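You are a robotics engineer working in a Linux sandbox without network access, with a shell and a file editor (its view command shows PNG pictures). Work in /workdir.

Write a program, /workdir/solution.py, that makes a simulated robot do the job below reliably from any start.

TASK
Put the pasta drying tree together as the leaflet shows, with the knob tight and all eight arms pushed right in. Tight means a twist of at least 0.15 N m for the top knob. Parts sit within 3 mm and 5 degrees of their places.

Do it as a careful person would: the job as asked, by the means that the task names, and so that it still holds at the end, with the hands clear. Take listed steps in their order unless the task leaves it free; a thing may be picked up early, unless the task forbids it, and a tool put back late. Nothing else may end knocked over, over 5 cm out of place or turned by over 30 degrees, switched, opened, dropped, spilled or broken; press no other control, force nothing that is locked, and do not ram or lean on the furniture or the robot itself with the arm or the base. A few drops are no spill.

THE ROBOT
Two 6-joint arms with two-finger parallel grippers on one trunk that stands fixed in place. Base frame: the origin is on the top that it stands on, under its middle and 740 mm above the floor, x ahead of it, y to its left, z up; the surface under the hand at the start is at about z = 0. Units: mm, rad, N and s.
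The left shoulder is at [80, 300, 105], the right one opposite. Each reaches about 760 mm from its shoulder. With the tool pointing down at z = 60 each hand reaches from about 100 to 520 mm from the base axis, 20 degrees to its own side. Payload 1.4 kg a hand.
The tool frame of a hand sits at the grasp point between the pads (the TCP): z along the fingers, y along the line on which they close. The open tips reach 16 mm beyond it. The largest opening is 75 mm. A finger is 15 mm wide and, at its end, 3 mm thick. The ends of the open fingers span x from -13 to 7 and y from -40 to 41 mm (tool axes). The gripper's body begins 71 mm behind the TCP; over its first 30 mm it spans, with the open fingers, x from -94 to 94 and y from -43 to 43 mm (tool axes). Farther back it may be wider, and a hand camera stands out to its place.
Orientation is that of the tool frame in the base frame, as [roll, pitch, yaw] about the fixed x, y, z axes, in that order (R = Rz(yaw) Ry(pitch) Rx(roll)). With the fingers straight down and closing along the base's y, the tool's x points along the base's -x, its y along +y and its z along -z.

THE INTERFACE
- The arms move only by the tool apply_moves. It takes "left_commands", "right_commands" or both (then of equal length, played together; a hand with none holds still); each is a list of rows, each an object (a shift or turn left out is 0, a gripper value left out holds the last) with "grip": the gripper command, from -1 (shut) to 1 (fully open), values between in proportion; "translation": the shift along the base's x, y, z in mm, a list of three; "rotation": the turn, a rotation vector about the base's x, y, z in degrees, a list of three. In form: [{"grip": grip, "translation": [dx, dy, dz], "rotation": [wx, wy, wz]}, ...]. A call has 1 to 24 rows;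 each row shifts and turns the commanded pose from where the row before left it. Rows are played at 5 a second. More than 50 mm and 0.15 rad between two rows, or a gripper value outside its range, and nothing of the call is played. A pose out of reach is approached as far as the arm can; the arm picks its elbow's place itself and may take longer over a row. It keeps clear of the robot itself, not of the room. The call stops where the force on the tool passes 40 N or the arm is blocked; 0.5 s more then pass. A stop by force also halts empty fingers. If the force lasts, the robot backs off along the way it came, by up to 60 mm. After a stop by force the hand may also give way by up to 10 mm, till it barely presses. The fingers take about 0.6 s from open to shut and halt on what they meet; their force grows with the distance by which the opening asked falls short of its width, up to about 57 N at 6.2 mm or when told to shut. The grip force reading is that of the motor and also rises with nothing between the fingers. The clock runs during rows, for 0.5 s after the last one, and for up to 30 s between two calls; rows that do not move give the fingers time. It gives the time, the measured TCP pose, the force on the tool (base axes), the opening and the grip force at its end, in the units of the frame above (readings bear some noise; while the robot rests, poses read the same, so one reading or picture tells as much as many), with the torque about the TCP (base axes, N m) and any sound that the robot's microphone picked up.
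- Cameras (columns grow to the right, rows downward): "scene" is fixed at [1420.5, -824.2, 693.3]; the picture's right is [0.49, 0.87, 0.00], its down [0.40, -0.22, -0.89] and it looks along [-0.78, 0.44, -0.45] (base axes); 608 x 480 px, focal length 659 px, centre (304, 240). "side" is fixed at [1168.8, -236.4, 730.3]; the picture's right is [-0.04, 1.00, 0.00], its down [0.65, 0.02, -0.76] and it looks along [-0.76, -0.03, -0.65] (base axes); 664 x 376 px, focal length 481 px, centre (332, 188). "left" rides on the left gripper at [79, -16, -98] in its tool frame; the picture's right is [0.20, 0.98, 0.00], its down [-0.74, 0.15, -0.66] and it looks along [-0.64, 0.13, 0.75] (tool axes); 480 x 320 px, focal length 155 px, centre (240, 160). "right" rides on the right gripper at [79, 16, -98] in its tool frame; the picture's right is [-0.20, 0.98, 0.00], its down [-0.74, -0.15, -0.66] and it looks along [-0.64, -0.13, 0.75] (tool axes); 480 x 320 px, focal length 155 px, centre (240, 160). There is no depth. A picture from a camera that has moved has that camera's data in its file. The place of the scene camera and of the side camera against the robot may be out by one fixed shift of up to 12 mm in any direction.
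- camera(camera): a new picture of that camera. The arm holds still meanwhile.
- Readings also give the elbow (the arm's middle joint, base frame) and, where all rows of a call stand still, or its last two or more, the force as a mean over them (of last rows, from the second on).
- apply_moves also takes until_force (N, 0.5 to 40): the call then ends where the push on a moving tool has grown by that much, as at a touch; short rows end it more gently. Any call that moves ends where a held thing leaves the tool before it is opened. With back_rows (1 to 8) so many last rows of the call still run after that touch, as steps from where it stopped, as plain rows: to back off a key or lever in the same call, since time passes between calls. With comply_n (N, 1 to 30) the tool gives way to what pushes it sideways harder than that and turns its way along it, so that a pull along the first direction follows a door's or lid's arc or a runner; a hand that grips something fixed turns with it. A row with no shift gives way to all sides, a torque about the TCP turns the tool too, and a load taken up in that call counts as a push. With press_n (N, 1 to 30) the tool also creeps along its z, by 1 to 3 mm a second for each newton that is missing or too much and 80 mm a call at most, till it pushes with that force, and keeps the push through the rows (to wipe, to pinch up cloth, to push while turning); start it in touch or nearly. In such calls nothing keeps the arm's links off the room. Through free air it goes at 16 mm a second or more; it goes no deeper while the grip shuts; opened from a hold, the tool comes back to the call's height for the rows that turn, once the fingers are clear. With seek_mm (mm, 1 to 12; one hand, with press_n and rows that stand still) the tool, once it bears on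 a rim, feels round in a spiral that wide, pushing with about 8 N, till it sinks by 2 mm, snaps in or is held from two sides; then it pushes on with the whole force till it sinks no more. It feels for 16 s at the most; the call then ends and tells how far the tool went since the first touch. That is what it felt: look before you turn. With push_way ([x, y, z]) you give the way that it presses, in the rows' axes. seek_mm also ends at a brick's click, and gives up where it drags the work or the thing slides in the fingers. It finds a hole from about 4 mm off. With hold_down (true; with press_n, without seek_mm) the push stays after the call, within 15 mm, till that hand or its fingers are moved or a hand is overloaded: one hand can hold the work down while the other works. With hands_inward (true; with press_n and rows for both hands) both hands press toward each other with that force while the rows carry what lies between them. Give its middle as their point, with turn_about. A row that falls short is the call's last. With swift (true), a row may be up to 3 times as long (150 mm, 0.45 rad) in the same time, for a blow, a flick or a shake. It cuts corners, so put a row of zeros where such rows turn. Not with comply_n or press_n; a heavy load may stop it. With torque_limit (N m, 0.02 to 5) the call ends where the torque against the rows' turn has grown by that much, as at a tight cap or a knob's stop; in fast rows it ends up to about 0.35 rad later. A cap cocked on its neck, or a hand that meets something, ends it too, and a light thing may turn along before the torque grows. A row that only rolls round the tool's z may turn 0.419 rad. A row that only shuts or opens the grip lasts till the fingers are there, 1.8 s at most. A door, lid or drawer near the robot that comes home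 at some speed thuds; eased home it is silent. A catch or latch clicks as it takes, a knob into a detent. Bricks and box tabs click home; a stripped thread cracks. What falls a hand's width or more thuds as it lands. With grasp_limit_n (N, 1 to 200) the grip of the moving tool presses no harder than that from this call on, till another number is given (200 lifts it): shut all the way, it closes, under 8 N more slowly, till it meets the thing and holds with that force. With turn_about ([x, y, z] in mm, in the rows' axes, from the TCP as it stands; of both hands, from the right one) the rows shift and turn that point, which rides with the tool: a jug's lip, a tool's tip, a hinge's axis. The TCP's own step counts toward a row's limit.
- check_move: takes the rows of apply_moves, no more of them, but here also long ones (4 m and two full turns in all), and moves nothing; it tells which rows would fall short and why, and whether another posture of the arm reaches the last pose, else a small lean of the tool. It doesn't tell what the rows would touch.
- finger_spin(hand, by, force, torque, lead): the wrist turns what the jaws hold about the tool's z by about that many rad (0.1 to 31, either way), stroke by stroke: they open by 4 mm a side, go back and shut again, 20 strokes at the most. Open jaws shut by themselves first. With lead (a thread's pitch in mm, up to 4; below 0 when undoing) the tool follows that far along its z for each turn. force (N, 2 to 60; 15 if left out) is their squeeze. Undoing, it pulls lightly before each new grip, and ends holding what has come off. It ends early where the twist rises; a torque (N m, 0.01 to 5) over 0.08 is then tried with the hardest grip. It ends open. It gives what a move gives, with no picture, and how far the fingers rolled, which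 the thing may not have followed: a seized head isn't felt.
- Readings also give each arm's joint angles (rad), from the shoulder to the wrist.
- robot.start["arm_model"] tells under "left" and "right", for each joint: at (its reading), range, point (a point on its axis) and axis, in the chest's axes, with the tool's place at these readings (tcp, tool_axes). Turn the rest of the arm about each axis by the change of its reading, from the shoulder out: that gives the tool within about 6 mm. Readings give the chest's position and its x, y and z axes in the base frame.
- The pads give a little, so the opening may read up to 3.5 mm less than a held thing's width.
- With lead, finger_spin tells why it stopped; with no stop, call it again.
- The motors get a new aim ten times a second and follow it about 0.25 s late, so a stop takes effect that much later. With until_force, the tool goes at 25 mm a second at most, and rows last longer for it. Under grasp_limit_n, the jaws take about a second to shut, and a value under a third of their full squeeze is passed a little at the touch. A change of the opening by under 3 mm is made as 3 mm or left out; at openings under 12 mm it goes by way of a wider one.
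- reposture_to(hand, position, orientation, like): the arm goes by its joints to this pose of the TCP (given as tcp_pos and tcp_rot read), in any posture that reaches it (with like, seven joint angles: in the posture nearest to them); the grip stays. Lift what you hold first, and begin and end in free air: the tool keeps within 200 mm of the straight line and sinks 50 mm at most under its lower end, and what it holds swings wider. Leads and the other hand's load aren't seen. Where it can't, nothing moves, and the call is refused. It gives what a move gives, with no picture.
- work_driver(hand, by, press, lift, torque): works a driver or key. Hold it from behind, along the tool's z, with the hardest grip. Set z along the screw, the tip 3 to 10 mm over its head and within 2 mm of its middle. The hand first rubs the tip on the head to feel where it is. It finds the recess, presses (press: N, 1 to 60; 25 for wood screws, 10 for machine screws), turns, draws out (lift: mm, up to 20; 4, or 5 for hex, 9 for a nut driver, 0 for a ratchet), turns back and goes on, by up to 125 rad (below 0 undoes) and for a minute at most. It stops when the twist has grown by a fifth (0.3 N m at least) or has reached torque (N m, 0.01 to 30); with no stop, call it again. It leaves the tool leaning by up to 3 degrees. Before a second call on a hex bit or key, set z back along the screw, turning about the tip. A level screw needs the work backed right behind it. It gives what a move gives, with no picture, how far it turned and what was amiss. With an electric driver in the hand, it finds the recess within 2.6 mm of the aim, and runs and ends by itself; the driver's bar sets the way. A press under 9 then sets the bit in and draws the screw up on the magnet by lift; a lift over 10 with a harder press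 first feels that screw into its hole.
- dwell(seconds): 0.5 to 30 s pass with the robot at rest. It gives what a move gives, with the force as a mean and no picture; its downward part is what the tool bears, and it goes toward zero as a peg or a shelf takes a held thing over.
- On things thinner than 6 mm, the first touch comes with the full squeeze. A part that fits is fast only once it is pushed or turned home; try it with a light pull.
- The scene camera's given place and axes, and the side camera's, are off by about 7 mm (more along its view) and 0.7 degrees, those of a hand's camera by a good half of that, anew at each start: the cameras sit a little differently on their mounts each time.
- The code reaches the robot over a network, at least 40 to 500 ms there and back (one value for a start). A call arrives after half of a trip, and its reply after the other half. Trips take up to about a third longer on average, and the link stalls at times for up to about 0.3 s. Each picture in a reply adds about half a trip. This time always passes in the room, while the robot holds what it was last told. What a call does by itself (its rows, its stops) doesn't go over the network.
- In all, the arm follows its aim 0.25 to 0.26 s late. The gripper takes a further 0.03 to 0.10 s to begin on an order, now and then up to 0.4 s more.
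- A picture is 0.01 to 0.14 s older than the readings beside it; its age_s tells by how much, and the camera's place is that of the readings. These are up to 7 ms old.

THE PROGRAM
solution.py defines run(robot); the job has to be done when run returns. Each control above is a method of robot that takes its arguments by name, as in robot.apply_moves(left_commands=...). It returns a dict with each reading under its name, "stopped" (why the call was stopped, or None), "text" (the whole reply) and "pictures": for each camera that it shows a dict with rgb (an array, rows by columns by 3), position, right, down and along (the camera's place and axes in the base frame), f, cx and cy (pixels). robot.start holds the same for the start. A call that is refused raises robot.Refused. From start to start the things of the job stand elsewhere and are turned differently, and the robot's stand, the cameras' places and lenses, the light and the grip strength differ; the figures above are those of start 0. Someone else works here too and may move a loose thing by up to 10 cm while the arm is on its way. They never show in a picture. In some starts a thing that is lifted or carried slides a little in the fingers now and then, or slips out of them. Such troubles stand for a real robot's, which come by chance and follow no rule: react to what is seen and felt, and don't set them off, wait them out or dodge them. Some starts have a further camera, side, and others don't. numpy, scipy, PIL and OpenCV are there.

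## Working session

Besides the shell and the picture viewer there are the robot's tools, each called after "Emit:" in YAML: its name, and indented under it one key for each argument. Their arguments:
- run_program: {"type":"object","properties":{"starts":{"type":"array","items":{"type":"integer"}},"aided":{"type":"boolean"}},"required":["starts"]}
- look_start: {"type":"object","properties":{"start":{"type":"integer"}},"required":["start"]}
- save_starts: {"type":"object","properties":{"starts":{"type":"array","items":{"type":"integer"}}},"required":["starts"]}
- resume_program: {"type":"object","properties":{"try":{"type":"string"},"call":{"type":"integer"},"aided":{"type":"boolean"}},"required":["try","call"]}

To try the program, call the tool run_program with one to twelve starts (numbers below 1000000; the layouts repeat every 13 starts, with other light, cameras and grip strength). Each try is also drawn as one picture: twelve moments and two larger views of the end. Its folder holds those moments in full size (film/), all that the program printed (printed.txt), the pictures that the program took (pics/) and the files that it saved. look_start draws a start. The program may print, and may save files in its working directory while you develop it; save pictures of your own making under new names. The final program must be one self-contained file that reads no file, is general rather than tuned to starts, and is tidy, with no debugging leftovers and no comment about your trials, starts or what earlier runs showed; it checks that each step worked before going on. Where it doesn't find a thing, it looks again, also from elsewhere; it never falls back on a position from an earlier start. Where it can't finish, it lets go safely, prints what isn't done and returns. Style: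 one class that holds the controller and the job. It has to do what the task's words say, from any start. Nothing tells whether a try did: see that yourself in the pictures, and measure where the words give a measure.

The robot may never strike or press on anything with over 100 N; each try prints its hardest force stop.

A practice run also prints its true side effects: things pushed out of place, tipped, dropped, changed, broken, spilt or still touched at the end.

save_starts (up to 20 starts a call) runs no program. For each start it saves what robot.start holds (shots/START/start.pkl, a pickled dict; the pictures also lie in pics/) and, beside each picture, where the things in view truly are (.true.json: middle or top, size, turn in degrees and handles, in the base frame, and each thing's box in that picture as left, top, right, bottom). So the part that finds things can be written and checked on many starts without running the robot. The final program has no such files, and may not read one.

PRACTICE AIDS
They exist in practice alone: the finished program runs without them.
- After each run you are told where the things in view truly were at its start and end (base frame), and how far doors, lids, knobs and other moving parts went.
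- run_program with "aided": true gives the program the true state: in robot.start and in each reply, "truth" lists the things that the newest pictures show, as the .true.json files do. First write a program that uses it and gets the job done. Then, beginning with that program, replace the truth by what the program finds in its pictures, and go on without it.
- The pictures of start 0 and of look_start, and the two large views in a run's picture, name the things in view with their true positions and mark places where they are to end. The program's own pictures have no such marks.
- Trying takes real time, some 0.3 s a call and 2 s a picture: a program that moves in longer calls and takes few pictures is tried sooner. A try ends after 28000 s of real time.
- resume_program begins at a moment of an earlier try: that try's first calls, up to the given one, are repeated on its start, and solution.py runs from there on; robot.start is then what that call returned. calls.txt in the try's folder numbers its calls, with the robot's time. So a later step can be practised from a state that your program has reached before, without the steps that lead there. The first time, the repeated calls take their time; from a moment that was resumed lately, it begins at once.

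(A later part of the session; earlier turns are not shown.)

```bash
cd /workdir && cat src/room.py src/control.py
```

```text
# ---------------------------------------------------------------- where the arms can go

JOINT_REACH = np.array([450, 420, 330, 240, 180, 110.0])


class Room:
    """The table, what stands on it besides the parts, and the free ways between these."""

    CELL, CORNER, CELLS, TALLEST = 10.0, np.array([-400.0, -1100.0, 0.0]), (140, 160), 290
    FOOTPRINTS = (((0, 0), 75), (BASE['left'][:2], 125), (BASE['right'][:2], 125))
    LEEWAY = 5 * DEG

    def __init__(self, world, rng):
        self.world, self.rng = world, rng
        self.views, self.refused = [], {hand: [] for hand in HANDS}
        self.cells = self.CORNER[:2] + self.CELL * np.indices(self.CELLS).transpose(1, 2, 0)
        self.table, self.wall = np.zeros(self.CELLS), (EX, -200.0)
        self.set_heights(np.full(self.CELLS, self.TALLEST))

    def set_heights(self, heights):
        self.heights = heights
        filled = (np.arange(40) * self.CELL <= heights[..., None]) & (heights[..., None] > 0)
        self.space = (ndimage.distance_transform_edt(~filled, self.CELL) - self.CELL).astype(np.float32)

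    def lookup(self, field, points):
        cells = (points - self.CORNER[:field.ndim]) / self.CELL
        return ndimage.map_coordinates(field, np.moveaxis(cells, -1, 0), order=1, mode='nearest')

    def note(self, name, picture):
        """Keeps what a picture tells of free space: wherever table or wood shows, nothing else stands."""
        table = picture.colours['table'] > 0.5
        other = (~table & (picture.colours['wood'] < 0.5)).astype(np.uint8)
        broad = cv2.morphologyEx(other, cv2.MORPH_OPEN, np.ones((5, 5)))
        drawn = cv2.morphologyEx(broad & (picture.colours['robot'] < 0.5), cv2.MORPH_CLOSE, np.ones((21, 21)))
        free = table | ((broad | drawn) == 0)
        coarse = np.stack(np.meshgrid(*[np.arange(0, n, 4) for n in picture.size]), -1)
        rays = unit(np.concatenate([coarse - picture.centre, np.full(coarse.shape[:2] + (1,), picture.f)], -1))
        covered = self.world.screen(name, self.world.parts)(3000 * rays.reshape(-1, 3)).reshape(coarse.shape[:2])
        covered = cv2.resize(covered.astype(np.uint8), None, fx=4, fy=4)[:picture.size[1], :picture.size[0]] > 0
        kinds = np.where(covered, 0, 1 + free + table).astype(np.uint8)
        self.views.append((name, self.world.joints.get(name), picture.f, picture.centre, kinds))

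    def remap(self):
        """Carves the fixed obstacles and the table's outline out of all noted pictures."""
        levels = np.arange(0, self.TALLEST, 20)
        voxels = np.concatenate([np.repeat(self.cells[:, :, None], len(levels), 2),
                                 np.broadcast_to(levels[:, None], self.CELLS + (len(levels), 1))], -1)
        votes = np.zeros((4,) + voxels.shape[:3], np.int16)
        for name, q, f, centre, kinds in self.views:
            camera = self.world.cameras[name].pose
            seen = apply(inv(camera if q is None else self.world.arm(name, q)[0] @ camera), voxels)
            pixels = np.rint(centre + f * seen[..., :2] / np.maximum(seen[..., 2:], 1e-3))
            shown = (seen[..., 2] > 30) & np.all((pixels >= 0) & (pixels < kinds.shape[::-1]), -1)
            shown &= (norm(seen) < 750) | (q is None)
            kind = np.zeros(shown.shape, np.uint8)
            kind[shown] = kinds[tuple(pixels[shown].astype(int).T[::-1])]
            votes += kind == np.arange(4)[:, None, None, None]
        blocked, wood, table = votes[1:]
        green = ndimage.binary_opening(table[..., 0] > 0.5 * (wood + blocked)[..., 0], np.ones((3, 3)))
        labels, _ = ndimage.label(ndimage.binary_closing(green, np.ones((5, 5))))
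        near = labels[(norm(self.cells - [150, -150]) < 250) & (labels > 0)]
        top = np.zeros(self.CELLS, np.uint8)
        if len(near):
            top = cv2.fillConvexPoly(top, cv2.convexHull(np.argwhere(labels == np.bincount(near).argmax())[:, ::-1]
                                                         .astype(np.int32)), 1)
        standing = wood + table <= 0.2 * blocked
        spots = self.cells[top > 0]
        front = unit(np.linalg.eigh(np.cov(spots.T))[1][:, 0])
        front = min((rz(a)[:2, :2] @ front * np.sign(front[0]) for a in np.arange(-12, 13) * DEG),
                    key=lambda way: np.ptp(spots @ way))
        depth = self.cells @ front - min(spots @ front)
        own = np.any([norm(self.cells - centre) < radius for centre, radius in self.FOOTPRINTS], 0)
        solid = ndimage.binary_opening(standing[..., 0] & ~own & ((top > 0) | (depth < 400)), np.ones((5, 5)))
        overhang = ndimage.binary_dilation(solid, np.ones((11, 11))) & ~own
        standing &= solid[..., None] | (overhang[..., None] & (blocked > 1))
        standing = ndimage.binary_opening(standing, np.ones((3, 3, 1)))
        heights = np.minimum((standing * (levels + 20)).max(2), self.TALLEST)
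        self.wall = np.r_[front, 0], min(spots @ front)
        self.set_heights(heights)
        self.table = ndimage.distance_transform_edt((top > 0) & ~own & (heights == 0), self.CELL) - self.CELL

    def scene(self, skip=()):
        return [(part.shape, self.world.place(part)) for part in self.world.parts if part not in skip]

    @staticmethod
    def own_room(hand, frames, centres, radii, carried):
        """Distance to the robot's trunk and pole, and of the hand to its own arm."""
        base, front = BASE[hand], centres[:, :carried]
        room = [to_segment(centres, 0 * EZ, 68 * EZ) - 43 - radii,
                to_segment(centres, 25 * EX, np.array([-213.0, 0, 700])) - 28 - radii,
                to_segment(front, base, base + 87 * EZ) - 69 - radii[:carried],
                to_segment(front, frames[1][:, :3, 3], frames[2][:, :3, 3]) - 35 - radii[:carried],
                to_boxes(front - base, np.array([[(0, 0, 0), (35, 100, 20)]])) - 10 - radii[:carried]]
        return np.hstack(room).min(1)

    def clearance(self, hand, q, opening, scene, held=None, others=()):
        """The room round an arm at these joint angles. held is (shape, pose in the tool), and others are more
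        balls to keep from. With no scene, only the robot counts."""
        if len(q) > 400:
            return np.concatenate([self.clearance(hand, part, opening, scene, held, others)
                                   for part in np.array_split(q, len(q) // 400 + 1)])
        frames = chain(hand, q)
        groups = [(frames[6], hand_balls(hand, opening))] + ([(frames[6] @ held[1], held[0].balls)] if held else [])
        carried = sum(len(balls) for _, balls in groups)
        groups += [(frames[i], balls) for i, balls in LINK_BALLS.items()]
        centres = np.concatenate([carry(T, balls) for T, balls in groups], 1)
        radii = np.concatenate([balls[:, 3] for _, balls in groups])
        room = np.full(centres.shape[:2], 999.0)
        if scene is not None:
            room = np.min([centres[..., 2], self.lookup(self.space, centres) - 3,
                           centres @ self.wall[0] - self.wall[1] - 10], 0)
        for shape, T in scene or ():
            near = norm(centres - apply(T, shape.middle)) < shape.radius + radii + 45
            room[near] = np.minimum(room[near], to_boxes(apply(inv(T), centres[near]), shape.boxes))
        for at, sizes in others:
            room = np.minimum(room, (distances(centres.astype(np.float32), at.astype(np.float32)) - sizes).min(-1) - 4)
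        room = np.minimum((room - radii).min(1), 3 * self.own_room(hand, frames, centres, radii, carried) - 3)
        for refused in self.refused[hand]:
            room = np.minimum(room, norm((q - refused) * JOINT_REACH) - 25)
        return np.minimum(room, 45)

    def route(self, hand, start, goal, free, margin=22.0):
        """Joint angles to go by, in straight stretches that keep clear; None if there is no way."""
        ends = np.array([start, goal])
        at_ends = free(ends)

        def passable(a, b):
            q = np.linspace(a, b, int(norm((b - a) * JOINT_REACH) / 14) + 2)
            away = distances(q * JOINT_REACH, ends * JOINT_REACH)
            wanted = np.minimum(margin, (np.minimum(at_ends, 0.6 * at_ends) - 1.5 + 0.08 * away).min(1))
            return np.all(free(q[::5]) > wanted[::5]) and np.all(free(q) > wanted)
        if passable(start, goal):
            return ends
        for count, spread in ((150, 0.25), (400, 0.45), (900, 0.7)):
            share = np.clip(self.rng.uniform(-0.4, 1.4, (count, 1)), 0, 1)
            nodes = start + share * (goal - start) + spread * self.rng.uniform(0.3, 1.2, (count, 1)) * (
                self.rng.standard_normal((count, 6)) * [0.7, 0.7, 0.9, 1, 1, 1] - [0, 0.6, 0.4, 0, 0, 0])
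            nodes = nodes[leeway(nodes) > 1.5 * self.LEEWAY]
            nodes = np.vstack([ends, nodes[free(nodes) > margin][:160]])
            lengths = distances(nodes * JOINT_REACH, nodes * JOINT_REACH) + 30
            proven = set()
            for _ in range(count):
                costs, before = dijkstra(lengths, indices=0, return_predecessors=True)
                if np.isinf(costs[1]):
                    break
                path = [1]
                while path[-1]:
                    path.append(before[path[-1]])
                for step in zip(path, path[1:]):
                    if step not in proven and not passable(*nodes[list(step)]):
                        lengths[step] = lengths[step[::-1]] = 0
                        break
                    proven.add(step)
                else:
                    return nodes[path[::-1]]
        return None

    def viewpoints(self, hand, target, near, far, liking, count=9000):
        """Joint angles from which the hand's camera shows a point, best first. liking rates the camera's place."""
        rng, mount = self.rng, self.world.cameras[hand].pose
        away = unit(rng.standard_normal((count, 3)))
        away[:, 2] = np.abs(away[:, 2]) * 1.15 - 0.15
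        away, distance = unit(away), rng.uniform(near, far, count)
        ray = unit(np.stack([rng.uniform(-0.8, 0.8, count), rng.uniform(-0.7, -0.3, count), np.ones(count)], 1))

        def frame(z, hint):
            x = unit(np.cross(hint, z))
            return pose(np.stack([x, np.cross(z, x), z], -1))
        camera = moved(frame(-away, rng.standard_normal((count, 3))) @ inv(frame(ray, EY)),
                       target + away * distance[:, None])
        q = ik(hand, camera @ inv(mount))
        keep = leeway(q) > 1.6 * self.LEEWAY
        cost = (2 * (distance - near) / (far - near) + ray[:, 0] ** 2 - liking(away)
                + norm((q - self.world.joints[hand]) * JOINT_REACH) / 900)[keep]
        return q[keep][np.argsort(cost)]


# ---------------------------------------------------------------- the controller and the job

class Failure(Exception):
    """A step didn't work."""


class Assembler:
    """Drives the two arms and builds the tree."""

    DITHER = np.repeat([1.55, -1.42, 1.29, -1.17, 1.05, -0.94, 0.83, -0.72, 0.6, -0.45, 0, 0], 2)[:-1]
    PARKED = {hand: np.array([azimuth, -12, 65, 72, 0, 0]) * DEG for hand, azimuth in zip(HANDS, (10, -25))}
    STATIONS = {'right': ((-30, -1), (0, -1), (30, -1), (25, 1), (-10, 1), (-45, 1)),
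                'left': ((-70, -1), (-40, -1), (-10, -1), (20, -1))}
    DITHER_WAYS = np.array([1, 1, -1, 1, -1, 1])

    def __init__(self, robot):
        self.robot, self.reply = robot, robot.start
        self.rng = np.random.default_rng(0)
        self.world = World(robot.start, self.rng)
        self.room = Room(self.world, self.rng)
        self.aim = {hand: read_pose(robot.start, hand) for hand in HANDS}
        self.sag = {hand: np.zeros(6) for hand in HANDS}
        self.held, self.width = dict.fromkeys(HANDS), {}
        self.part, self.dowels = {}, []

    # ------------------------------------------------------------ moving

    def call(self, name, **arguments):
        self.reply = getattr(self.robot, name)(**arguments)
        for hand in HANDS:
            self.world.read(hand, ik(hand, read_pose(self.reply, hand)))
            self.world.opening[hand] = self.reply[hand + '_gripper_width']
        return self.reply

    def rows(self, hand, commands):
        poses = np.concatenate([self.aim[hand][None], fk(hand, commands)])
        turns = rotvec(poses[1:] @ inv(poses[:-1])) / DEG
        return [{'translation': step.tolist(), 'rotation': turn.tolist()}
                for step, turn in zip(np.diff(poses[:, :3, 3], axis=0), turns)]

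    def play(self, commands, **options):
        """Plays joint commands, one for each row, for one hand or both; long steps are split."""
        commands = {hand: np.vstack([ik(hand, self.aim[hand]), np.clip(q, Q_LOW + 0.02, Q_HIGH - 0.02)])
                    for hand, q in commands.items()}
        splits = 1
        for hand, q in commands.items():
            far, turn = gap(fk(hand, q[:-1]), fk(hand, q[1:]))
            splits = np.maximum(splits, np.ceil(np.maximum(far / 46, turn / 0.138)).astype(int))
        times = np.concatenate([i + np.arange(1, n + 1) / n for i, n in enumerate(splits)])
        commands = {hand: np.array([np.interp(times, np.arange(len(q)), joint) for joint in q.T]).T
                    for hand, q in commands.items()}
        for first in range(0, len(times), 24):
            batch = {hand: q[first:first + 24] for hand, q in commands.items()}
            for hand, q in batch.items():
                self.vet(hand, q)
            reply = self.call('apply_moves', **{hand + '_commands': self.rows(hand, q) for hand, q in batch.items()},
                              **options)
            halted = reply['stopped'] or 'out of reach' in reply['text']
            for hand, q in batch.items():
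                self.aim[hand] = read_pose(reply, hand) if halted else fk(hand, q[-1])
            if halted:
                raise Failure(f"a move was cut short ({reply['stopped']})")

    def vet(self, hand, commands):
        """Asks the robot about moves that pass close to itself, and remembers what it refuses."""
        if self.room.clearance(hand, commands, self.world.opening[hand], None,
                               others=[self.world.arm_balls(OTHER[hand])]).min() < 25:
            text = self.robot.check_move(**{hand + '_commands': self.rows(hand, commands)})['text']
            short = re.search(r'fall short: row (\d+)', text)
            if short:
                q = commands[int(short.group(1)) - 1]
                self.room.refused[hand].append(ik(hand, self.world.arm(hand, q)[0]))
                raise Failure(f'the {hand} arm would come too near the robot')

    def effort(self, hand, q, push=None):
        """How far the command has to lie beyond the readings to carry the load and to push (point, force)."""
        frames, part = chain(hand, q), self.held[hand]
        torque = np.zeros(6) if push is None else torques(frames, *push)
        if part:
            torque = torque + torques(frames, apply(frames[-1] @ part.pose, part.shape.middle), part.shape.weight * EZ)
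        return SAG + self.sag[hand] + torque / STIFFNESS

    def track(self, hand, readings, push=None):
        """Commands that lead the readings by the joints' friction."""
        q = self.world.joints[hand]
        lead = np.clip((ik(hand, self.aim[hand]) - self.effort(hand, q, push) - q) / friction(hand, q), -1, 1)
        commands = []
        for wanted in readings:
            lead, q = np.clip(lead + (wanted - q) / (0.12 * DEG), -1, 1), wanted
            commands.append(q + self.effort(hand, q, push) + friction(hand, q) * lead)
        return np.array(commands)

    def follow(self, hand, path, pace=42.0, push=None):
        """Goes through true joint angles, slowly at both ends."""
        if norm((path[-1] - path[0]) * JOINT_REACH) < 0.5 and len(path) == 2:
            return
        readings = np.array([self.world.joints[hand]] + [self.world.readings_for(hand, T) for T in fk(hand, path[1:])])
        marks = np.r_[0, np.cumsum(norm(np.diff(readings, axis=0) * JOINT_REACH) + 1e-6)]
        stops = [0.0]
        while stops[-1] < marks[-1]:
            stops.append(stops[-1] + min(pace, 8 + stops[-1], 5 + 0.45 * (marks[-1] - stops[-1])))
        stops += [marks[-1]] * 2
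        self.play({hand: self.track(hand, np.array([np.interp(stops[1:], marks, joint) for joint in readings.T]).T, push)})

    def slide(self, hand, *poses, pace=18.0, push=None):
        """Goes in straight lines through true tool poses."""
        stops = [self.world.place(hand)]
        for T in poses:
            stops += list(blend(stops[-1], T, np.linspace(0, 1, int(gap(stops[-1], T)[0] / 15) + 2)[1:]))
        self.follow(hand, ik(hand, np.array(stops)), pace, push)

    def settle(self, hand, T, tolerance=0.8, rounds=3, point=(0, 0, 0), learn=True):
        """Brings a point on the tool to its place in a true pose, shaking the joints free of their friction."""
        for _ in range(rounds):
            wanted = self.world.readings_for(hand, T)
            shake = np.outer(self.DITHER, friction(hand, wanted) * self.DITHER_WAYS)
            self.play({hand: wanted + self.effort(hand, wanted) + shake})
            self.sag[hand] += 0.8 * learn * np.clip(wanted - self.world.joints[hand], -DEG, DEG)
            miss, turn = gap(self.world.place(hand) @ pose(p=point), T @ pose(p=point))
            if miss < tolerance and turn < tolerance * DEG / 2:
                break

    def approach(self, hand, T, way):
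        """Comes to a true pose along a way, and on the last stretch makes up for what the arm lags."""
        self.slide(hand, moved(T, -1.5 * way), moved(T, -way))
        self.sag[hand] += np.clip(self.world.readings_for(hand, moved(T, -way)) - self.world.joints[hand], -DEG, DEG)
        self.slide(hand, T)

    def grip(self, hand, opening, force=200):
        self.call('apply_moves', **{hand + '_commands': [{'grip': float(np.clip(opening / 37.5 - 1, -1, 1))}] * 2},
                  grasp_limit_n=force)
        return self.world.opening[hand]

    def carried(self, hand):
        return self.held[hand] and (self.held[hand].shape, self.held[hand].pose)

    def freedom(self, hand, skip=(), others=None, opening=None):
        """The room that an arm has at any joint angles, as things stand."""
        scene = self.room.scene([self.held[hand], *skip])
        others = [self.world.arm_balls(OTHER[hand])] if others is None else others
        return lambda q: self.room.clearance(hand, q, opening or self.world.opening[hand], scene,
                                             self.carried(hand), others)

    def posture(self, hand):
        return ik(hand, self.world.place(hand))

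    def travel(self, hand, goal):
        """Goes to true joint angles by a free way; the other arm makes room if it has to."""
        free = self.freedom(hand)
        alone = self.freedom(hand, others=[])
        path = None
        if free(goal[None])[0] > min(15, alone(goal[None])[0] - 0.1):
            path = self.room.route(hand, self.posture(hand), goal, free)
        if path is None:
            self.park(OTHER[hand])
            path = self.room.route(hand, self.posture(hand), goal, self.freedom(hand))
        if path is None:
            raise Failure(f'no free way for the {hand} arm')
        self.sag[hand] *= np.exp(-norm(path[-1] - path[0]))
        self.follow(hand, path)

    def park(self, hand):
        """Draws an arm up and out of the other one's way."""
        path = self.room.route(hand, self.posture(hand), self.PARKED[hand], self.freedom(hand))
        if path is None:
            raise Failure(f'the {hand} arm is hemmed in')
        self.follow(hand, path)

    # ------------------------------------------------------------ looking

    def snap(self, camera):
        return self.world.develop(camera, self.robot.camera(camera=camera)['pictures'][camera])

    def look(self, camera):
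        picture = self.snap(camera)
        self.world.see(camera, picture)
        return picture

    def view(self, hand, targets, near, far, liking=lambda away: 0.0, reserved=()):
        """Takes a hand's camera to where it shows these points, keeping clear of reserved balls."""
        world, targets = self.world, np.atleast_2d(targets)
        candidates = self.room.viewpoints(hand, targets.mean(0), near, far, liking)[:350]
        free = self.freedom(hand, others=[world.arm_balls(OTHER[hand]), *reserved])
        candidates = candidates[free(candidates) > 18][:40] if len(candidates) else candidates
        shown = [world.shows(hand, T, targets) for T in fk(hand, candidates)]
        for i in np.argsort(np.arange(len(shown)) / 120 - np.array(shown))[:3]:
            if shown[i] >= 0.5:
                path = self.room.route(hand, self.posture(hand), candidates[i], self.freedom(hand))
                if path is not None:
                    self.follow(hand, path)
                    return True
        return False

    def rise(self, hand):
        """Goes up from the start, leaning the tool as the wrist needs it; an arm that is swung aside goes on a bit."""
        start, azimuth = read_pose(self.reply, hand), self.world.joints[hand][0]
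        facing = rz(azimuth)
        heights = np.linspace(start[2, 3], 345, 12)
        lean = facing @ ry(-np.interp(heights, (start[2, 3], 250, 345), (0, 34, 55)) * DEG) @ inv(facing)
        commands = ik(hand, moved(lean @ pose(start[:3, :3]), start[:3, 3] + np.outer(heights - start[2, 3], EZ)))
        commands[:, 0] += 0.06 * azimuth
        self.play({hand: np.vstack([commands[:1], commands, commands[-1:], commands[-1:]])})

    def survey(self):
        """Sweeps each hand's camera over the table from above everything that may stand on it."""
        for hand, stations in self.STATIONS.items():
            postures = [np.array([azimuth, 1, 72, 75, -29 * side, 108 * side]) * DEG for azimuth, side in stations]
            for goal in postures:
                self.follow(hand, np.array([self.posture(hand), goal]), 60)
                self.room.note(hand, self.scan(hand))
        self.room.remap()

    def scan(self, camera):
        return self.look(camera)
```

```bash
cd /workdir && cat src/job.py src/knob.py src/arms.py
```

```text
    # ------------------------------------------------------------ grasping and placing

    BACK = 58

    @staticmethod
    def gape(width):
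        """The opening with which the fingers come to a thing of this width, and leave it."""
        return min(75.0, width + (22 if width > 20 else 12))

    def strain(self, hand, stages, opening, scene):
        """What it costs to pass through tool poses (stage, choice); infinite where it can't be done."""
        q = ik(hand, stages)
        spare = leeway(q).min(0)
        cost = np.where(spare > self.room.LEEWAY, 12 * ramp(spare, 25 * DEG, 0) ** 3, np.inf)
        wrist = norm((stages @ pose(p=-TOOL))[..., :2, 3] - BASE[hand][:2]).min(0)
        cost += 4 * ramp(wrist, 150, 50) ** 2 + 2 * ramp(q[..., 2].min(0), 55 * DEG, 20 * DEG) ** 2
        room = np.full(len(cost), np.inf)
        for stage in q:
            fit = np.isfinite(cost)
            if fit.any():
                room[fit] = np.minimum(room[fit], self.room.clearance(hand, stage[fit], opening, scene))
                cost[room < 1.5] = np.inf
        return cost + 5 * ramp(room, 12, 0) ** 2

    def fitness(self, hand, tools, way, width, scene):
        """The cost of tool poses at which a part is taken or left. If it moves sideways, the camera has to lead."""
        cost, leads = np.full(len(tools), np.inf), (tools[:, :2, 0] @ way[:2] <= -0.4 * norm(way[:2]))
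        T = tools[leads]
        cost[leads] = self.strain(hand, np.array([T, T @ shift(z=-self.BACK), moved(T, way)]), self.gape(width), scene)
        return cost

    def rate(self, hand, part, places, way):
        """For each grasp of a part: the least cost of having it at one of these places, from where it moves by
        way, and the grasp's symmetric twin that has this cost."""
        poses, widths, _ = part.shape.grasps
        frames = np.reshape(places, (-1, 1, 1, 4, 4))
        twins = np.broadcast_to(part.shape.symmetries[:, None] @ poses, (len(frames), len(part.shape.symmetries)) + poses.shape)
        tools, twins = (a.reshape(-1, len(poses), 4, 4) for a in (frames @ twins, twins))
        cost, scene = np.full(tools.shape[:2], np.inf), self.room.scene([part])
        for width in np.unique(widths):
            chosen = (widths == width) & (tools[..., 2, 2] < 0.6)
            cost[chosen] = self.fitness(hand, tools[chosen], way, width, scene)
        return cost.min(0), twins[cost.argmin(0), np.arange(len(poses))]

    def rates(self, part, places, way=40 * EZ):
        return {hand: self.rate(hand, part, places, way) for hand in HANDS}

    @staticmethod
    def choose(part, start, goal):
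        """The best grasp to take a part from one rated place to another: its cost, hand, pose and width."""
        _, widths, costs = part.shape.grasps
        totals = np.array([costs + start[hand][0] + goal[hand][0] for hand in HANDS])
        hand, best = np.unravel_index(totals.argmin(), totals.shape)
        return totals.min(), HANDS[hand], start[HANDS[hand]][1][best], widths[best]

    def spots(self, part, count):
        """Some poses in which a part could lie on the table, clear of everything and of the tree's site."""
        rng, room, shape, n = self.rng, self.room, part.shape, 4000
        spots = shift(rng.uniform(80, 620, n), rng.uniform(-700, 220, n)) @ rz(rng.uniform(0, 2 * np.pi, n))
        spots = spots @ np.array(shape.rests)[rng.integers(len(shape.rests), size=n)]
        centres, radii = carry(spots, shape.balls), shape.balls[:, 3]
        apart = room.lookup(room.table, centres[..., :2])
        for other, T in room.scene([part]) + [(self.part['lower foot'].shape, self.site @ R) for R in rz(circle(4)[:2])]:
            apart = np.minimum(apart, to_boxes(apply(inv(T), centres), other.boxes))
        return spots[np.argsort(-np.minimum((apart - radii).min(1), 30), kind='stable')[:count]]

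    def fetch(self, part, goals, way=40 * EZ):
        """Gets a part into a hand that can take it to one of the goals, by way of the table if need be."""
        for fair in (12, 20, 30):
            start, goal = self.rates(part, self.world.place(part)), self.rates(part, goals, way)
            direct, detours = self.choose(part, start, goal), []
            for spot in self.spots(part, 70) if direct[0] > fair else ():
                between = self.rates(part, spot)
                first = self.choose(part, start, between)
                detours.append((first[0] + min(self.choose(part, between, goal)[0], 1000), first, spot))
            cost, first, spot = min(detours, key=lambda detour: detour[0], default=(np.inf, None, None))
            self.say('FETCH', part.name, 'direct %.1f' % direct[0], direct[1], 'detour %.1f' % cost, first and (first[:2], spot[:3, 3])) #D
            if direct[0] < cost:
                self.pick(direct[1], part, *direct[2:])
                return direct[1]
            if np.isinf(cost):
                break
            self.pick(first[1], part, *first[2:])
            self.put(first[1], spot)
        raise Failure(f'there is no way to grasp the {part.name}')

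    def pick(self, hand, part, grasp, width):
        """Takes a part with the tool at a pose in the part's frame, and lifts it."""
        world = self.world
        self.say('PICK', hand, untwist(grasp) * U, ik(hand, world.place(part) @ grasp) / DEG) #D
        self.travel(hand, ik(hand, world.place(part) @ grasp @ shift(z=-self.BACK)))
        self.grip(hand, self.gape(width))
        self.look(hand)
        self.say('hover', part.name, part.seen == world.looks, untwist(inv(world.place(hand)) @ world.place(part) @ grasp) * U, np.sqrt(np.diag(world.doubt(part, hand))) * U) #D
        if part.seen != world.looks:
            raise Failure(f"the {part.name} isn't where it was")
        tool = world.place(part) @ grasp
        self.approach(hand, tool, 24 * tool[:3, 2])
        self.say('at grasp', untwist(inv(world.place(hand)) @ world.place(part) @ grasp) * U) #D
        opening = self.grip(hand, 0, 8 if part in self.dowels else 40)
        if not width - 5 < opening < width + 3:
            self.release(hand, width)
            raise Failure(f'the fingers missed the {part.name}')
        world.attach(part, hand)
        world.loosen(part, sigmas((0.7, 4, 0.7), (4, 1.5, 4)), world.place(hand))
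        world.constrain(part, hand, grasp, world.place(hand), sigmas((np.inf, 0.4, np.inf), (0.5, np.inf, 0.5)))
        self.held[hand], self.width[hand] = part, width
        self.slide(hand, moved(world.place(hand), 40 * EZ))
        self.look(hand)
        self.say('lifted', opening, part.seen == world.looks, untwist(part.pose @ grasp) * U, np.sqrt(np.diag(world.doubt(part, hand))) * U) #D

    def release(self, hand, width):
        self.grip(hand, self.gape(width))
        self.held[hand] = None
        self.slide(hand, self.world.place(hand) @ shift(z=-self.BACK))

    def twin(self, hand, goals, way):
        """That one of the goals and their symmetric twins which suits the part as it is held."""
        part = self.held[hand]
        goals = (np.reshape(goals, (-1, 1, 4, 4)) @ part.shape.symmetries).reshape(-1, 4, 4)
        cost = self.fitness(hand, goals @ inv(part.pose), way, self.width[hand], self.room.scene([part]))
        if np.isinf(cost.min()):
            raise Failure(f"the {part.name} can't be put in its place as it is held")
        return goals[cost.argmin()]

    def put(self, hand, goals):
        """Sets the held part down on the table."""
        world, part = self.world, self.held[hand]
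        goal = self.twin(hand, goals, 40 * EZ)
        self.travel(hand, ik(hand, moved(goal, 40 * EZ) @ inv(part.pose)))
        self.look(hand)
        self.slide(hand, moved(goal, -1.5 * EZ) @ inv(part.pose))
        self.say('put', untwist(inv(goal) @ world.place(part)) * U) #D
        world.reset(part, None, goal, sigmas(0.2, 0.1))
        world.loosen(part, sigmas((4, 4, 0), (0, 0, 2.5)), pose(p=apply(goal, part.shape.middle)))
        self.release(hand, self.width[hand])
        self.look(hand)
        self.say('after put', part.seen == world.looks, untwist(inv(goal) @ world.place(part)) * U) #D

    def arm_at(self, hand, tools):
        """The balls of an arm and of what it holds, at these tool poses."""
        frames, part = chain(hand, ik(hand, tools)), self.held[hand]
        groups = [(tools, hand_balls(hand, 75))] + [(frames[i], balls) for i, balls in LINK_BALLS.items()]
        groups += [(tools @ part.pose, part.shape.balls)] if part else []
        return (np.vstack([carry(T, balls).reshape(-1, 3) for T, balls in groups]),
                np.concatenate([np.tile(balls[:, 3], len(tools)) for _, balls in groups]))

    def watch(self, hand, points, tools):
        """Brings the other hand's camera to where it shows these points from the side. True if there is such a place."""
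        own = unit(apply(tools[0] @ self.world.cameras[hand].pose, (0, 0, 0)) - points.mean(0))
        return self.view(OTHER[hand], points, 130, 260, lambda away: -3 * (away @ own) ** 2 - 2 * away[:, 2] ** 2,
                         [self.arm_at(hand, tools)])

    def mate(self, hand, base, seat, mouth, depth, clear):
        """Lowers the held part into its seat, a pose in the base's frame. It enters at the point mouth, when it is
        still depth above the seat, and is free of the base from clear on."""
        world, part = self.world, self.held[hand]
        seat = inv(world.place(base)) @ self.twin(hand, world.place(base) @ seat, (clear + 12) * EZ)

        def tool(height, aside=(0, 0)):
            return world.place(base) @ moved(seat, (*aside, height)) @ inv(part.pose)

        def state():
            return untwist(inv(world.place(base)) @ world.place(part) @ inv(seat) @ pose(p=apply(np.eye(4), mouth) - depth * EZ)) - np.r_[np.array(mouth) - depth * EZ, 0, 0, 0]

        def look():
            for camera in cameras:
                self.look(camera)
                self.say('   look', camera, [p.seen == world.looks for p in (part, base)], state() * U, np.sqrt(np.diag(world.doubt(part, base))) * U) #D

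        self.travel(hand, ik(hand, tool(clear + 12)))
        points = apply(world.place(base), np.array(mouth) + [(0, 0, -12), (0, 0, 0), (0, 0, 12)])
        cameras = [hand] + [OTHER[hand]] * self.watch(hand, points, np.array([tool(depth), tool(0), tool(clear + 12)]))
        look()
        tip = apply(part.pose @ inv(seat), np.array(mouth) - depth * EZ)
        self.slide(hand, tool(depth + 5))
        self.settle(hand, tool(depth + 5), point=tip)
        look()
        self.checkpoint(part.name.replace(' ', '_')) #D
        for aside in ((0, 0), (0.8, 0), (-0.8, 0), (0, 0.8), (0, -0.8)):
            self.slide(hand, tool(depth + 1.5, aside))
            self.say('  near', state() * U) #D
            self.settle(hand, tool(depth - 5, aside), rounds=1, learn=False)
            self.say('  tried', aside, state() * U, self.reply[hand + '_ft_force']) #D
            if state()[2] < depth - 2.5:
                break
            self.slide(hand, tool(depth + 5))
            look()
        else:
            raise Failure(f"the {part.name} doesn't go in")
        self.slide(hand, tool(-2), pace=6)
        self.say('  down', state() * U, self.reply[hand + '_ft_force']) #D
        self.settle(hand, tool(-3), rounds=1, learn=False)
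        self.say('  home', state() * U, self.reply[hand + '_ft_force']) #D
        world.reset(part, base, seat, sigmas(0.5, 0.7))
        self.release(hand, self.width[hand])
        look()

    def fit(self, name, base, seat, mouth, depth, clear):
        part, base = self.part[name], self.part[base]
        hand = self.fetch(part, self.world.place(base) @ seat, (clear + 12) * EZ)
        self.mate(hand, base, seat, mouth, depth, clear)

    def choose_site(self):
        """Where the lower foot is to lie."""
        world, room = self.world, self.room
        x, y, yaw = grid(np.arange(200, 440, 10), np.arange(-240, 40, 10), circle(24)[:12])
        sites = shift(x, y) @ rz(yaw)
        cross = np.vstack([self.part['lower foot'].shape.balls[:, :3] @ R[:3, :3] for R in rz(circle(4)[:2])])
        cost = np.hypot(x - 300, y + 100) / 25 + np.where(room.lookup(room.table, sites[:, :2, 3]) > 100, 0, np.inf)
        for part in world.parts:
            if part.name not in ('lower foot', 'dowel'):
                back = inv(world.place(part))
                balls = cross[:len(cross) // (2 if part.name == 'upper foot' else 1)]
                apart = to_boxes(apply(back, carry(sites, balls)), part.shape.boxes).min(1) - 15
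                cost += 20 * ramp(apart, 25, 5)
        self.say('site', cost.min(), x[cost.argmin()], y[cost.argmin()], yaw[cost.argmin()] / DEG) #D
        return sites[cost.argmin()]

    def lay_foot(self):
        self.site = self.choose_site()
        self.put(self.fetch(self.part['lower foot'], self.site), self.site)

    STEPS = (('upper foot', 'lower foot', rz(np.pi / 2), (0, 0, 30), 30, 30),
             ('post', 'upper foot', shift(z=2), (0, 0, 30), 28, 28),
             ('pale hub', 'post', shift(z=208), (0, 0, 290), 82, 92),
             ('collar', 'post', shift(z=234), (0, 0, 290), 56, 66),
             ('dark hub', 'post', shift(z=264) @ rz(np.pi / 4), (0, 0, 290), 26, 36))

    # ------------------------------------------------------------ the knob

    def arc(self, hand, axis, grasps, skip, opening):
        """The grasp that can go farthest round an upright axis, and its tool poses in clockwise order."""
        tools = axis @ rz(-circle(72))[:, None] @ grasps
        flat = tools.reshape(-1, 4, 4)
        good = self.strain(hand, np.array([flat, moved(flat, 16 * EZ)]), opening, self.room.scene(skip)) < 4
        runs = np.zeros((144, len(grasps)), int)
        for i, row in enumerate(np.tile(good.reshape(72, -1), (2, 1))):
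            runs[i] = (runs[i - 1] + 1) * row
        end, best = np.unravel_index(runs.argmax(), runs.shape)
        return tools[np.arange(end - min(runs.max(), 30) + 1, end + 1) % 72, best]

    # ------------------------------------------------------------ the arms of the tree

    SOCKETS = rz(circle(4)) @ shift(29, 0, 13) @ ry(np.pi / 2)
    DEPTH = 17

    def jog(self, lean=1.0, slide=0.7):
        """Allows for the tree having been nudged: the post leans in its feet, and these slide."""
        world, post = self.world, self.part['post']
        world.loosen(post, sigmas(0.1, (lean, lean, 0.4 * lean)), world.place(post) @ shift(z=28))
        world.loosen(self.part['lower foot'], sigmas((slide, slide, 0), (0, 0, 0.5 * slide)))

    def creep(self, hand, T):
        """Slides to a true pose and learns how far the arm lags on such a move."""
        self.slide(hand, T)
        self.sag[hand] += 0.8 * np.clip(self.world.readings_for(hand, T) - self.world.joints[hand], -DEG, DEG)

    def plant(self, hand, hub, socket):
        """Pushes the held arm into a socket."""
        world, dowel = self.world, self.held[hand]
        mouth = world.place(hub) @ socket
        seat = inv(mouth) @ self.twin(hand, mouth @ shift(z=85 - self.DEPTH), 40 * mouth[:3, 2])
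        tip = apply(inv(seat), -self.DEPTH * EZ)

        def tool(depth, at=None):
            return (world.place(hub) @ socket if at is None else at) @ moved(seat, (self.DEPTH - depth) * EZ) @ inv(dowel.pose)

        def state():
            return apply(inv(world.place(hub) @ socket) @ world.place(dowel), tip)

        def look():
            for camera in cameras:
                self.look(camera)
                self.say('   look', camera, [p.seen == world.looks for p in (dowel, hub)], state(), self.truth_in(hub, socket)) #D

        self.say('PLANT', hand, hub.name, mouth[:3, 2], ik(hand, tool(0)) / DEG, untwist(dowel.pose) * U) #D
        self.travel(hand, ik(hand, tool(-30)))
        points = apply(mouth, [(0, 0, 2), (0, 0, 14), (0, 0, 40)])
        own = unit(apply(tool(0) @ world.cameras[hand].pose, (0, 0, 0)) - mouth[:3, 3])
        own = unit(np.cross(own, mouth[:3, 2]))
        watched = self.view(OTHER[hand], points, 110, 240, lambda away: 3 * (away @ own) ** 2 - 3 * (away @ mouth[:3, 2] - 0.45) ** 2,
                            [self.arm_at(hand, np.array([tool(-30), tool(25), tool(20) @ shift(z=-self.BACK)]))])
        cameras = [hand] + [OTHER[hand]] * watched
        self.checkpoint('plant%d' % sum(d.fitted for d in self.dowels)) #D
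        for attempt in range(4):
            self.creep(hand, tool(-18))
            look()
            self.creep(hand, tool(-10))
            self.say('  at -10', state()) #D
            self.creep(hand, tool(-5))
            self.say('  at -5', state()) #D
            look()
            self.creep(hand, tool(-1.5))
            self.say('  at -1.5', state()) #D
            upright = world.place(hub) @ socket
            self.slide(hand, tool(8, upright))
            self.say('  at 8', state(), self.reply[hand + '_ft_force']) #D
            self.jog()
            world.loosen(dowel, sigmas(0.2, (0.2, 1, 0.2)), world.place(hand))
            look()
            if state()[2] < -4:
                break
            self.slide(hand, tool(-28, upright))
            self.jog()
        else:
            raise Failure("an arm doesn't go in")
        for over in (4, 9):
            self.settle(hand, tool(self.DEPTH + over, upright), rounds=1, learn=False)
            self.say('  pushed', over, state(), self.reply[hand + '_ft_force']) #D
            self.jog()
            world.loosen(dowel, sigmas(0.5, (0.2, 1, 0.2)), world.place(hand))
            look()
            if state()[2] < 1 - self.DEPTH:
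                break
        level = socket @ shift(z=-8)
        world.reset(dowel, hub, level @ ry(3 * DEG) @ inv(level) @ socket @ seat, sigmas((0.2, 0.2, 1.5), 0.1))
        world.loosen(dowel, sigmas(0, (1, 1, 0)), world.place(hub) @ level)
        self.release(hand, 12)
        self.jog()
        look()
        dowel.fitted = True
```

```bash
cd /workdir && cat src/dev.py src/x1.py src/x2.py tmp/hdr.py tools_dev.py mk.sh lg py
```

```text
import builtins, pickle, time, os, sys, traceback, copy
_f = open('log.txt', 'w')
np.set_printoptions(precision=2, suppress=True, linewidth=200)
def print(*a, **k): builtins.print(*a, file=_f, flush=True)
U = np.array([1, 1, 1, 57.3, 57.3, 57.3])
NAMES={'lower cross foot':'lower foot','upper cross foot':'upper foot','pasta tree post':'post','pale hub':'pale hub','dark hub':'dark hub','spacer collar':'collar','top knob':'knob','drying arm':'dowel'}

class Spy:
    """logs all calls"""
    def __init__(self, robot):
        self.robot = robot; self.start = robot.start; self.log = []; self.shots = []; self.plays = []; self.n = 0; self.truth = robot.start.get('truth'); self.owner = None; self.Refused = robot.Refused; self.t = 0; self.wall = 0
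    def __getattr__(self, name):
        if name.startswith('__'): raise AttributeError(name)
        def f(**kw):
            t0 = time.time(); r = getattr(self.robot, name)(**kw); self.n += 1; self.wall += time.time() - t0
            if r.get('truth'): self.truth = r['truth']
            self.t = r.get('time', self.t)
            self.log.append((name, {k: v for k, v in r.items() if k != 'pictures'}))
            extra = [l for l in r['text'].split('\n') if l and not l.startswith(('left_', 'right_', 'time', 'chest', 'taken', 'every row')) and 'joints allow' not in l]
            if r.get('stopped') or (extra and name != 'camera'): print('  |', self.n, name, r.get('stopped'), extra)
            if name == 'camera':
                w = self.owner.world; p = r['pictures'][kw['camera']]
                self.shots.append(dict(p, rgb=cv2.imencode('.png', np.asarray(p['rgb']))[1], cam=kw['camera'], n=self.n, joints=dict(w.joints), opening=dict(w.opening), truth=r.get('truth')))
            return r
        return f

class DevPickler(pickle.Pickler):
    def persistent_id(self, o):
        if isinstance(o, type) and globals().get(o.__name__) is o and o.__name__ in ('Shape', 'Body', 'World', 'Room', 'Picture', 'Spy', 'Dev'): return o.__name__
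    def reducer_override(self, o):
        if type(o).__name__ in ('Shape', 'Body', 'World', 'Room', 'Picture'): return object.__new__, (type(o),), o.__dict__
        return NotImplemented
class DevUnpickler(pickle.Unpickler):
    def persistent_load(self, n): return globals()[n]

class Dev(Assembler):
    def __init__(self, robot):
        spy = Spy(robot); super().__init__(spy); spy.owner = self; self.t0 = time.time(); self.c0 = time.process_time()
    def say(self, *a): print('[%d #%d t=%.0f]' % (self.robot.n, len(self.robot.shots), self.robot.t), *a)
    def snap(self, camera):
        self.flush(); p = super().snap(camera); self.pending = (camera, p, self.robot.shots[-1]); return p
    def call(self, name, **kw):
        self.flush(); return super().call(name, **kw)
    def play(self, commands, **kw):
        q0 = dict(self.world.joints); super().play(commands, **kw)
        for h, c in commands.items(): self.robot.plays.append((h, q0[h], c, self.world.joints[h], self.held[h] and self.held[h].name, self.robot.n))
    def flush(self):
        if getattr(self, 'pending', None):
            c, pic, shot = self.pending; self.pending = None; W = self.world; back = inv(W.place(W.cameras[c]))
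            shot['camera'] = inv(back); shot['parts'] = [(p.name, W.place(p), p.seen == W.looks, p.missed == W.looks) for p in W.parts]
    def checkpoint(self, tag):
        self.flush()
        with open(f'ck_{tag}.pkl', 'wb') as f: DevPickler(f).dump(({k: v for k, v in self.__dict__.items() if k not in ('robot', 'reply', 't0', 'c0')}, self.robot.n))
        self.say('CHECKPOINT', tag, 'wall %.0f robot %.0f cpu %.0f' % (time.time() - self.t0, self.robot.wall, time.process_time() - self.c0))
    def restore(self, path):
        state, n = DevUnpickler(open(path, 'rb')).load(); self.__dict__.update(state); self.robot.n = n
    def save(self):
        self.flush(); self.say('END wall %.0f robot %.0f cpu %.0f' % (time.time() - self.t0, self.robot.wall, time.process_time() - self.c0))
        pickle.dump({'log': self.robot.log, 'shots': self.robot.shots, 'plays': self.robot.plays, 'start': self.robot.start}, open('log.pkl', 'wb'))
    def true(self, name):
        return [(t['centre'], t['yaw'], t.get('tilt')) for t in self.robot.truth or () if NAMES.get(t['name']) == name]
    def cheat(self):
        SH={'lower foot':foot_shape(False),'upper foot':foot_shape(True),'post':post_shape(),'pale hub':hub_shape('pale',0),'dark hub':hub_shape('dark',np.pi/4),'collar':collar_shape(),'knob':knob_shape(),'dowel':dowel_shape()}
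        for t in self.robot.truth:
            n=NAMES.get(t['name'])
            if not n: continue
            c=np.array(t['centre']);R=rz(t['yaw']*DEG)
            T=moved(R@rx(-np.pi/2),c-150*(R@rx(-np.pi/2))[:3,2]) if n=='post' else moved(R@rx(np.pi/2),c) if n=='dowel' else moved(R,[c[0],c[1],0])
            b=self.world.add(n,SH[n],T,sigmas(0.2,0.1)); self.world.loosen(b,sigmas((2,2,0),(0,0,1.5)),pose(p=c))
            if n=='dowel': self.dowels.append(b)
            else: self.part[n]=b
        self.racks=[]
        for g in (self.dowels[:4],self.dowels[4:]):
            T=moved(g[0].pose@rx(-np.pi/2),0); T[:3,3]=np.mean([b.pose[:3,3] for b in g],0)*[1,1,0]
            self.racks.append(self.world.add('rack',rack_shape(),T,sigmas(0.2,0.1)))
    def resync(self, run, call):
        L = pickle.load(open(f'/workdir/runs/{run}/log.pkl', 'rb'))
        for h, q0, c, q1, held, n in L['plays']:
            if n <= call: self.aim[h] = fk(h, c[-1])
        self.robot.n = call
        for h in HANDS: self.world.read(h, ik(h, read_pose(self.reply, h))); self.world.opening[h] = self.reply[h + '_gripper_width']
    def truth_in(self, hub, socket):
        h = [t for t in self.robot.truth or () if NAMES.get(t['name']) == hub.name]
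        if not h: return ''
        c = np.array(h[0]['centre']); e = (self.world.place(hub) @ socket @ shift(z=70))[:3, 3]
        t = min((t for t in self.robot.truth if t['name'] == 'drying arm'), key=lambda t: norm(np.array(t['centre']) - e), default=None)
        return t and 'TRUE depth %.1f dowel %s %s %s hub %s %s %s' % (114 - norm(np.array(t['centre']) - c), t['centre'], t['yaw'], t['tilt'], h[0]['centre'], h[0]['yaw'], h[0]['tilt'])

def run(robot):
    d = Dev(robot)
    try:
        d.cheat()
        for c, shot in robot.start['pictures'].items():
            p = d.world.develop(c, shot); d.world.see(c, p)
            if c not in HANDS: d.room.note(c, p)
        for h in HANDS: d.rise(h)
        d.survey()
        d.say([(p.name, p.seen, p.missed) for p in d.world.parts])
        d.checkpoint('survey')
        d.lay_foot()
        for step in d.STEPS: d.fit(*step); d.checkpoint('done_' + step[0].replace(' ', '_'))
    except Exception:
        print(traceback.format_exc())
    finally:
        d.save()

def run(robot):
    d = Dev(robot)
    try:
        d.restore('/workdir/runs/016_start4/ck_screwed.pkl'); W = d.world
        for b in W.parts:
            if b.name == 'dowel': b.shape = sh = globals().setdefault('DS', dowel_shape())
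            if 'hub' in b.name: b.shape = hub_shape(b.name[:4], 0 if b.name[0] == 'p' else np.pi / 4)
        d.slide('right', moved(W.place('right'), 30 * EZ)); d.park('right')
        for hub, k, i in (('pale hub', 1, 4), ('pale hub', 2, 5), ('pale hub', 3, 6), ('pale hub', 0, 3)):
            hub = d.part[hub]; S = W.place(hub) @ d.SOCKETS
            k = np.argmax(S[:, :3, 2] @ rz(k * np.pi / 2)[:3, 0])
            hand = d.fetch(d.dowels[i], S[k] @ shift(z=68), 40 * S[k, :3, 2])
            d.plant(hand, hub, d.SOCKETS[k]); d.checkpoint('planted%d' % i)
    except Exception:
        print(traceback.format_exc())
    finally:
        d.save()
exec(open('/workdir/tools_dev.py').read())
src=open('/workdir/solution.py').read().replace("open('log.txt', 'w')","sys.stdout"); exec(compile(src,'/workdir/solution.py','exec'))
class Fake: Refused=Exception
def offline(run):
    L=load(run); rb=Fake(); rb.start=L['start']; d=Dev(rb); d.cheat(); W=d.world
    for c in ('scene','side'): p=W.develop(c,rb.start['pictures'][c]); W.see(c,p); d.room.note(c,p)
    for sh in L['shots'][:12]: p=replay(W,sh); W.see(sh['cam'],p); d.room.note(sh['cam'],p)
    d.room.remap(); return d
def restored(run,tag):
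    rb=Fake(); rb.start=pickle.load(open(f'/workdir/runs/{run}/log.pkl','rb'))['start']; d=Dev(rb); d.restore(f'/workdir/runs/{run}/ck_{tag}.pkl'); return d
import pickle,time,sys
for _f in ('kin','shapes','picture','world','room','control'): exec(compile(open(f'/workdir/src/{_f}.py').read(),f'/workdir/src/{_f}.py','exec'))
from tools_mont import mont
from tools_truth import truth
np.set_printoptions(precision=2,suppress=True,linewidth=200)
NAMES={'lower cross foot':'lower foot','upper cross foot':'upper foot','pasta tree post':'post','pale hub':'pale hub','dark hub':'dark hub','spacer collar':'collar','top knob':'knob','drying arm':'dowel'}
SH={'lower foot':foot_shape(False),'upper foot':foot_shape(True),'post':post_shape(),'pale hub':hub_shape('pale',0),'dark hub':hub_shape('dark',np.pi/4),'collar':collar_shape(),'knob':knob_shape(),'dowel':dowel_shape()}
def true_pose(t):
    c=np.array(t['centre']);R=rz(t['yaw']*DEG)
    if t['name']=='pasta tree post': R=R@rx(-np.pi/2); return moved(R,c-150*R[:3,2])
    if t['name']=='drying arm': return moved(R@rx(np.pi/2),c)
    return moved(R,[c[0],c[1],0])
def overlay(W,name,pic,rgb,k=2):
    im=cv2.resize(np.asarray(rgb),None,fx=k,fy=k,interpolation=cv2.INTER_CUBIC); back=inv(W.place(W.cameras[name]))
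    for p in W.parts:
        X=back@W.place(p); o=Outline(pic,p.shape,X,W.screen(name,[p]))
        if len(o.points):
            for u in o.at(X)[0]: cv2.circle(im,tuple(np.round((u+.5)*k-.5).astype(int)),1,(0,0,255) if p.seen==W.looks else (255,0,0),-1)
    return im
def load(run):
    d=pickle.load(open(f'/workdir/runs/{run}/log.pkl','rb'))
    for s in d['shots']: s['rgb']=cv2.imdecode(s['rgb'],1)
    return d
def replay(W,s):
    for h in HANDS: W.read(h,s['joints'][h]); W.opening[h]=s['opening'][h]
    return W.develop(s['cam'],s)
def showmap(R,T=()):
    im=np.zeros(R.CELLS+(3,),np.uint8); im[R.table>-5]=(60,140,60); h=R.heights; im[h>0]=np.clip(np.stack([80+h*.6,h*.3,h*.3],-1),0,255)[h>0]
    im=cv2.resize(im,None,fx=2,fy=2,interpolation=cv2.INTER_NEAREST)
    for t in T:
        c=(np.array(t['centre'][:2])-R.CORNER[:2])/5
        if t['name']=='leaflet': cv2.polylines(im,[np.int32((apply(rz(t['yaw']*DEG),[(210,96,0),(-210,96,0),(-210,-96,0),(210,-96,0)])[:,:2]/5+c)[:,::-1])],True,(255,255,255))
        else: cv2.circle(im,(int(c[1]),int(c[0])),3,(255,255,0),-1)
    return im[::-1,::-1]
#!/bin/bash
cd /workdir/src; cat $(for f in "$@"; do echo $f.py; done) > ../solution.py; python3 -m py_compile ../solution.py
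#!/bin/bash
# lg run [from] : compact log
cut -c1-${W:-200} /workdir/runs/$1/log.txt | sed 's/  */ /g; s/np.float64//g' | grep -v '^ *\(File\|~\|self\|\^\|Traceback\)' | tail -n +${2:-1}
#!/bin/bash
PYTHONPATH=$PYTHONPATH:/workdir OMP_NUM_THREADS=1 OPENBLAS_NUM_THREADS=1 exec python3 "$@"
```

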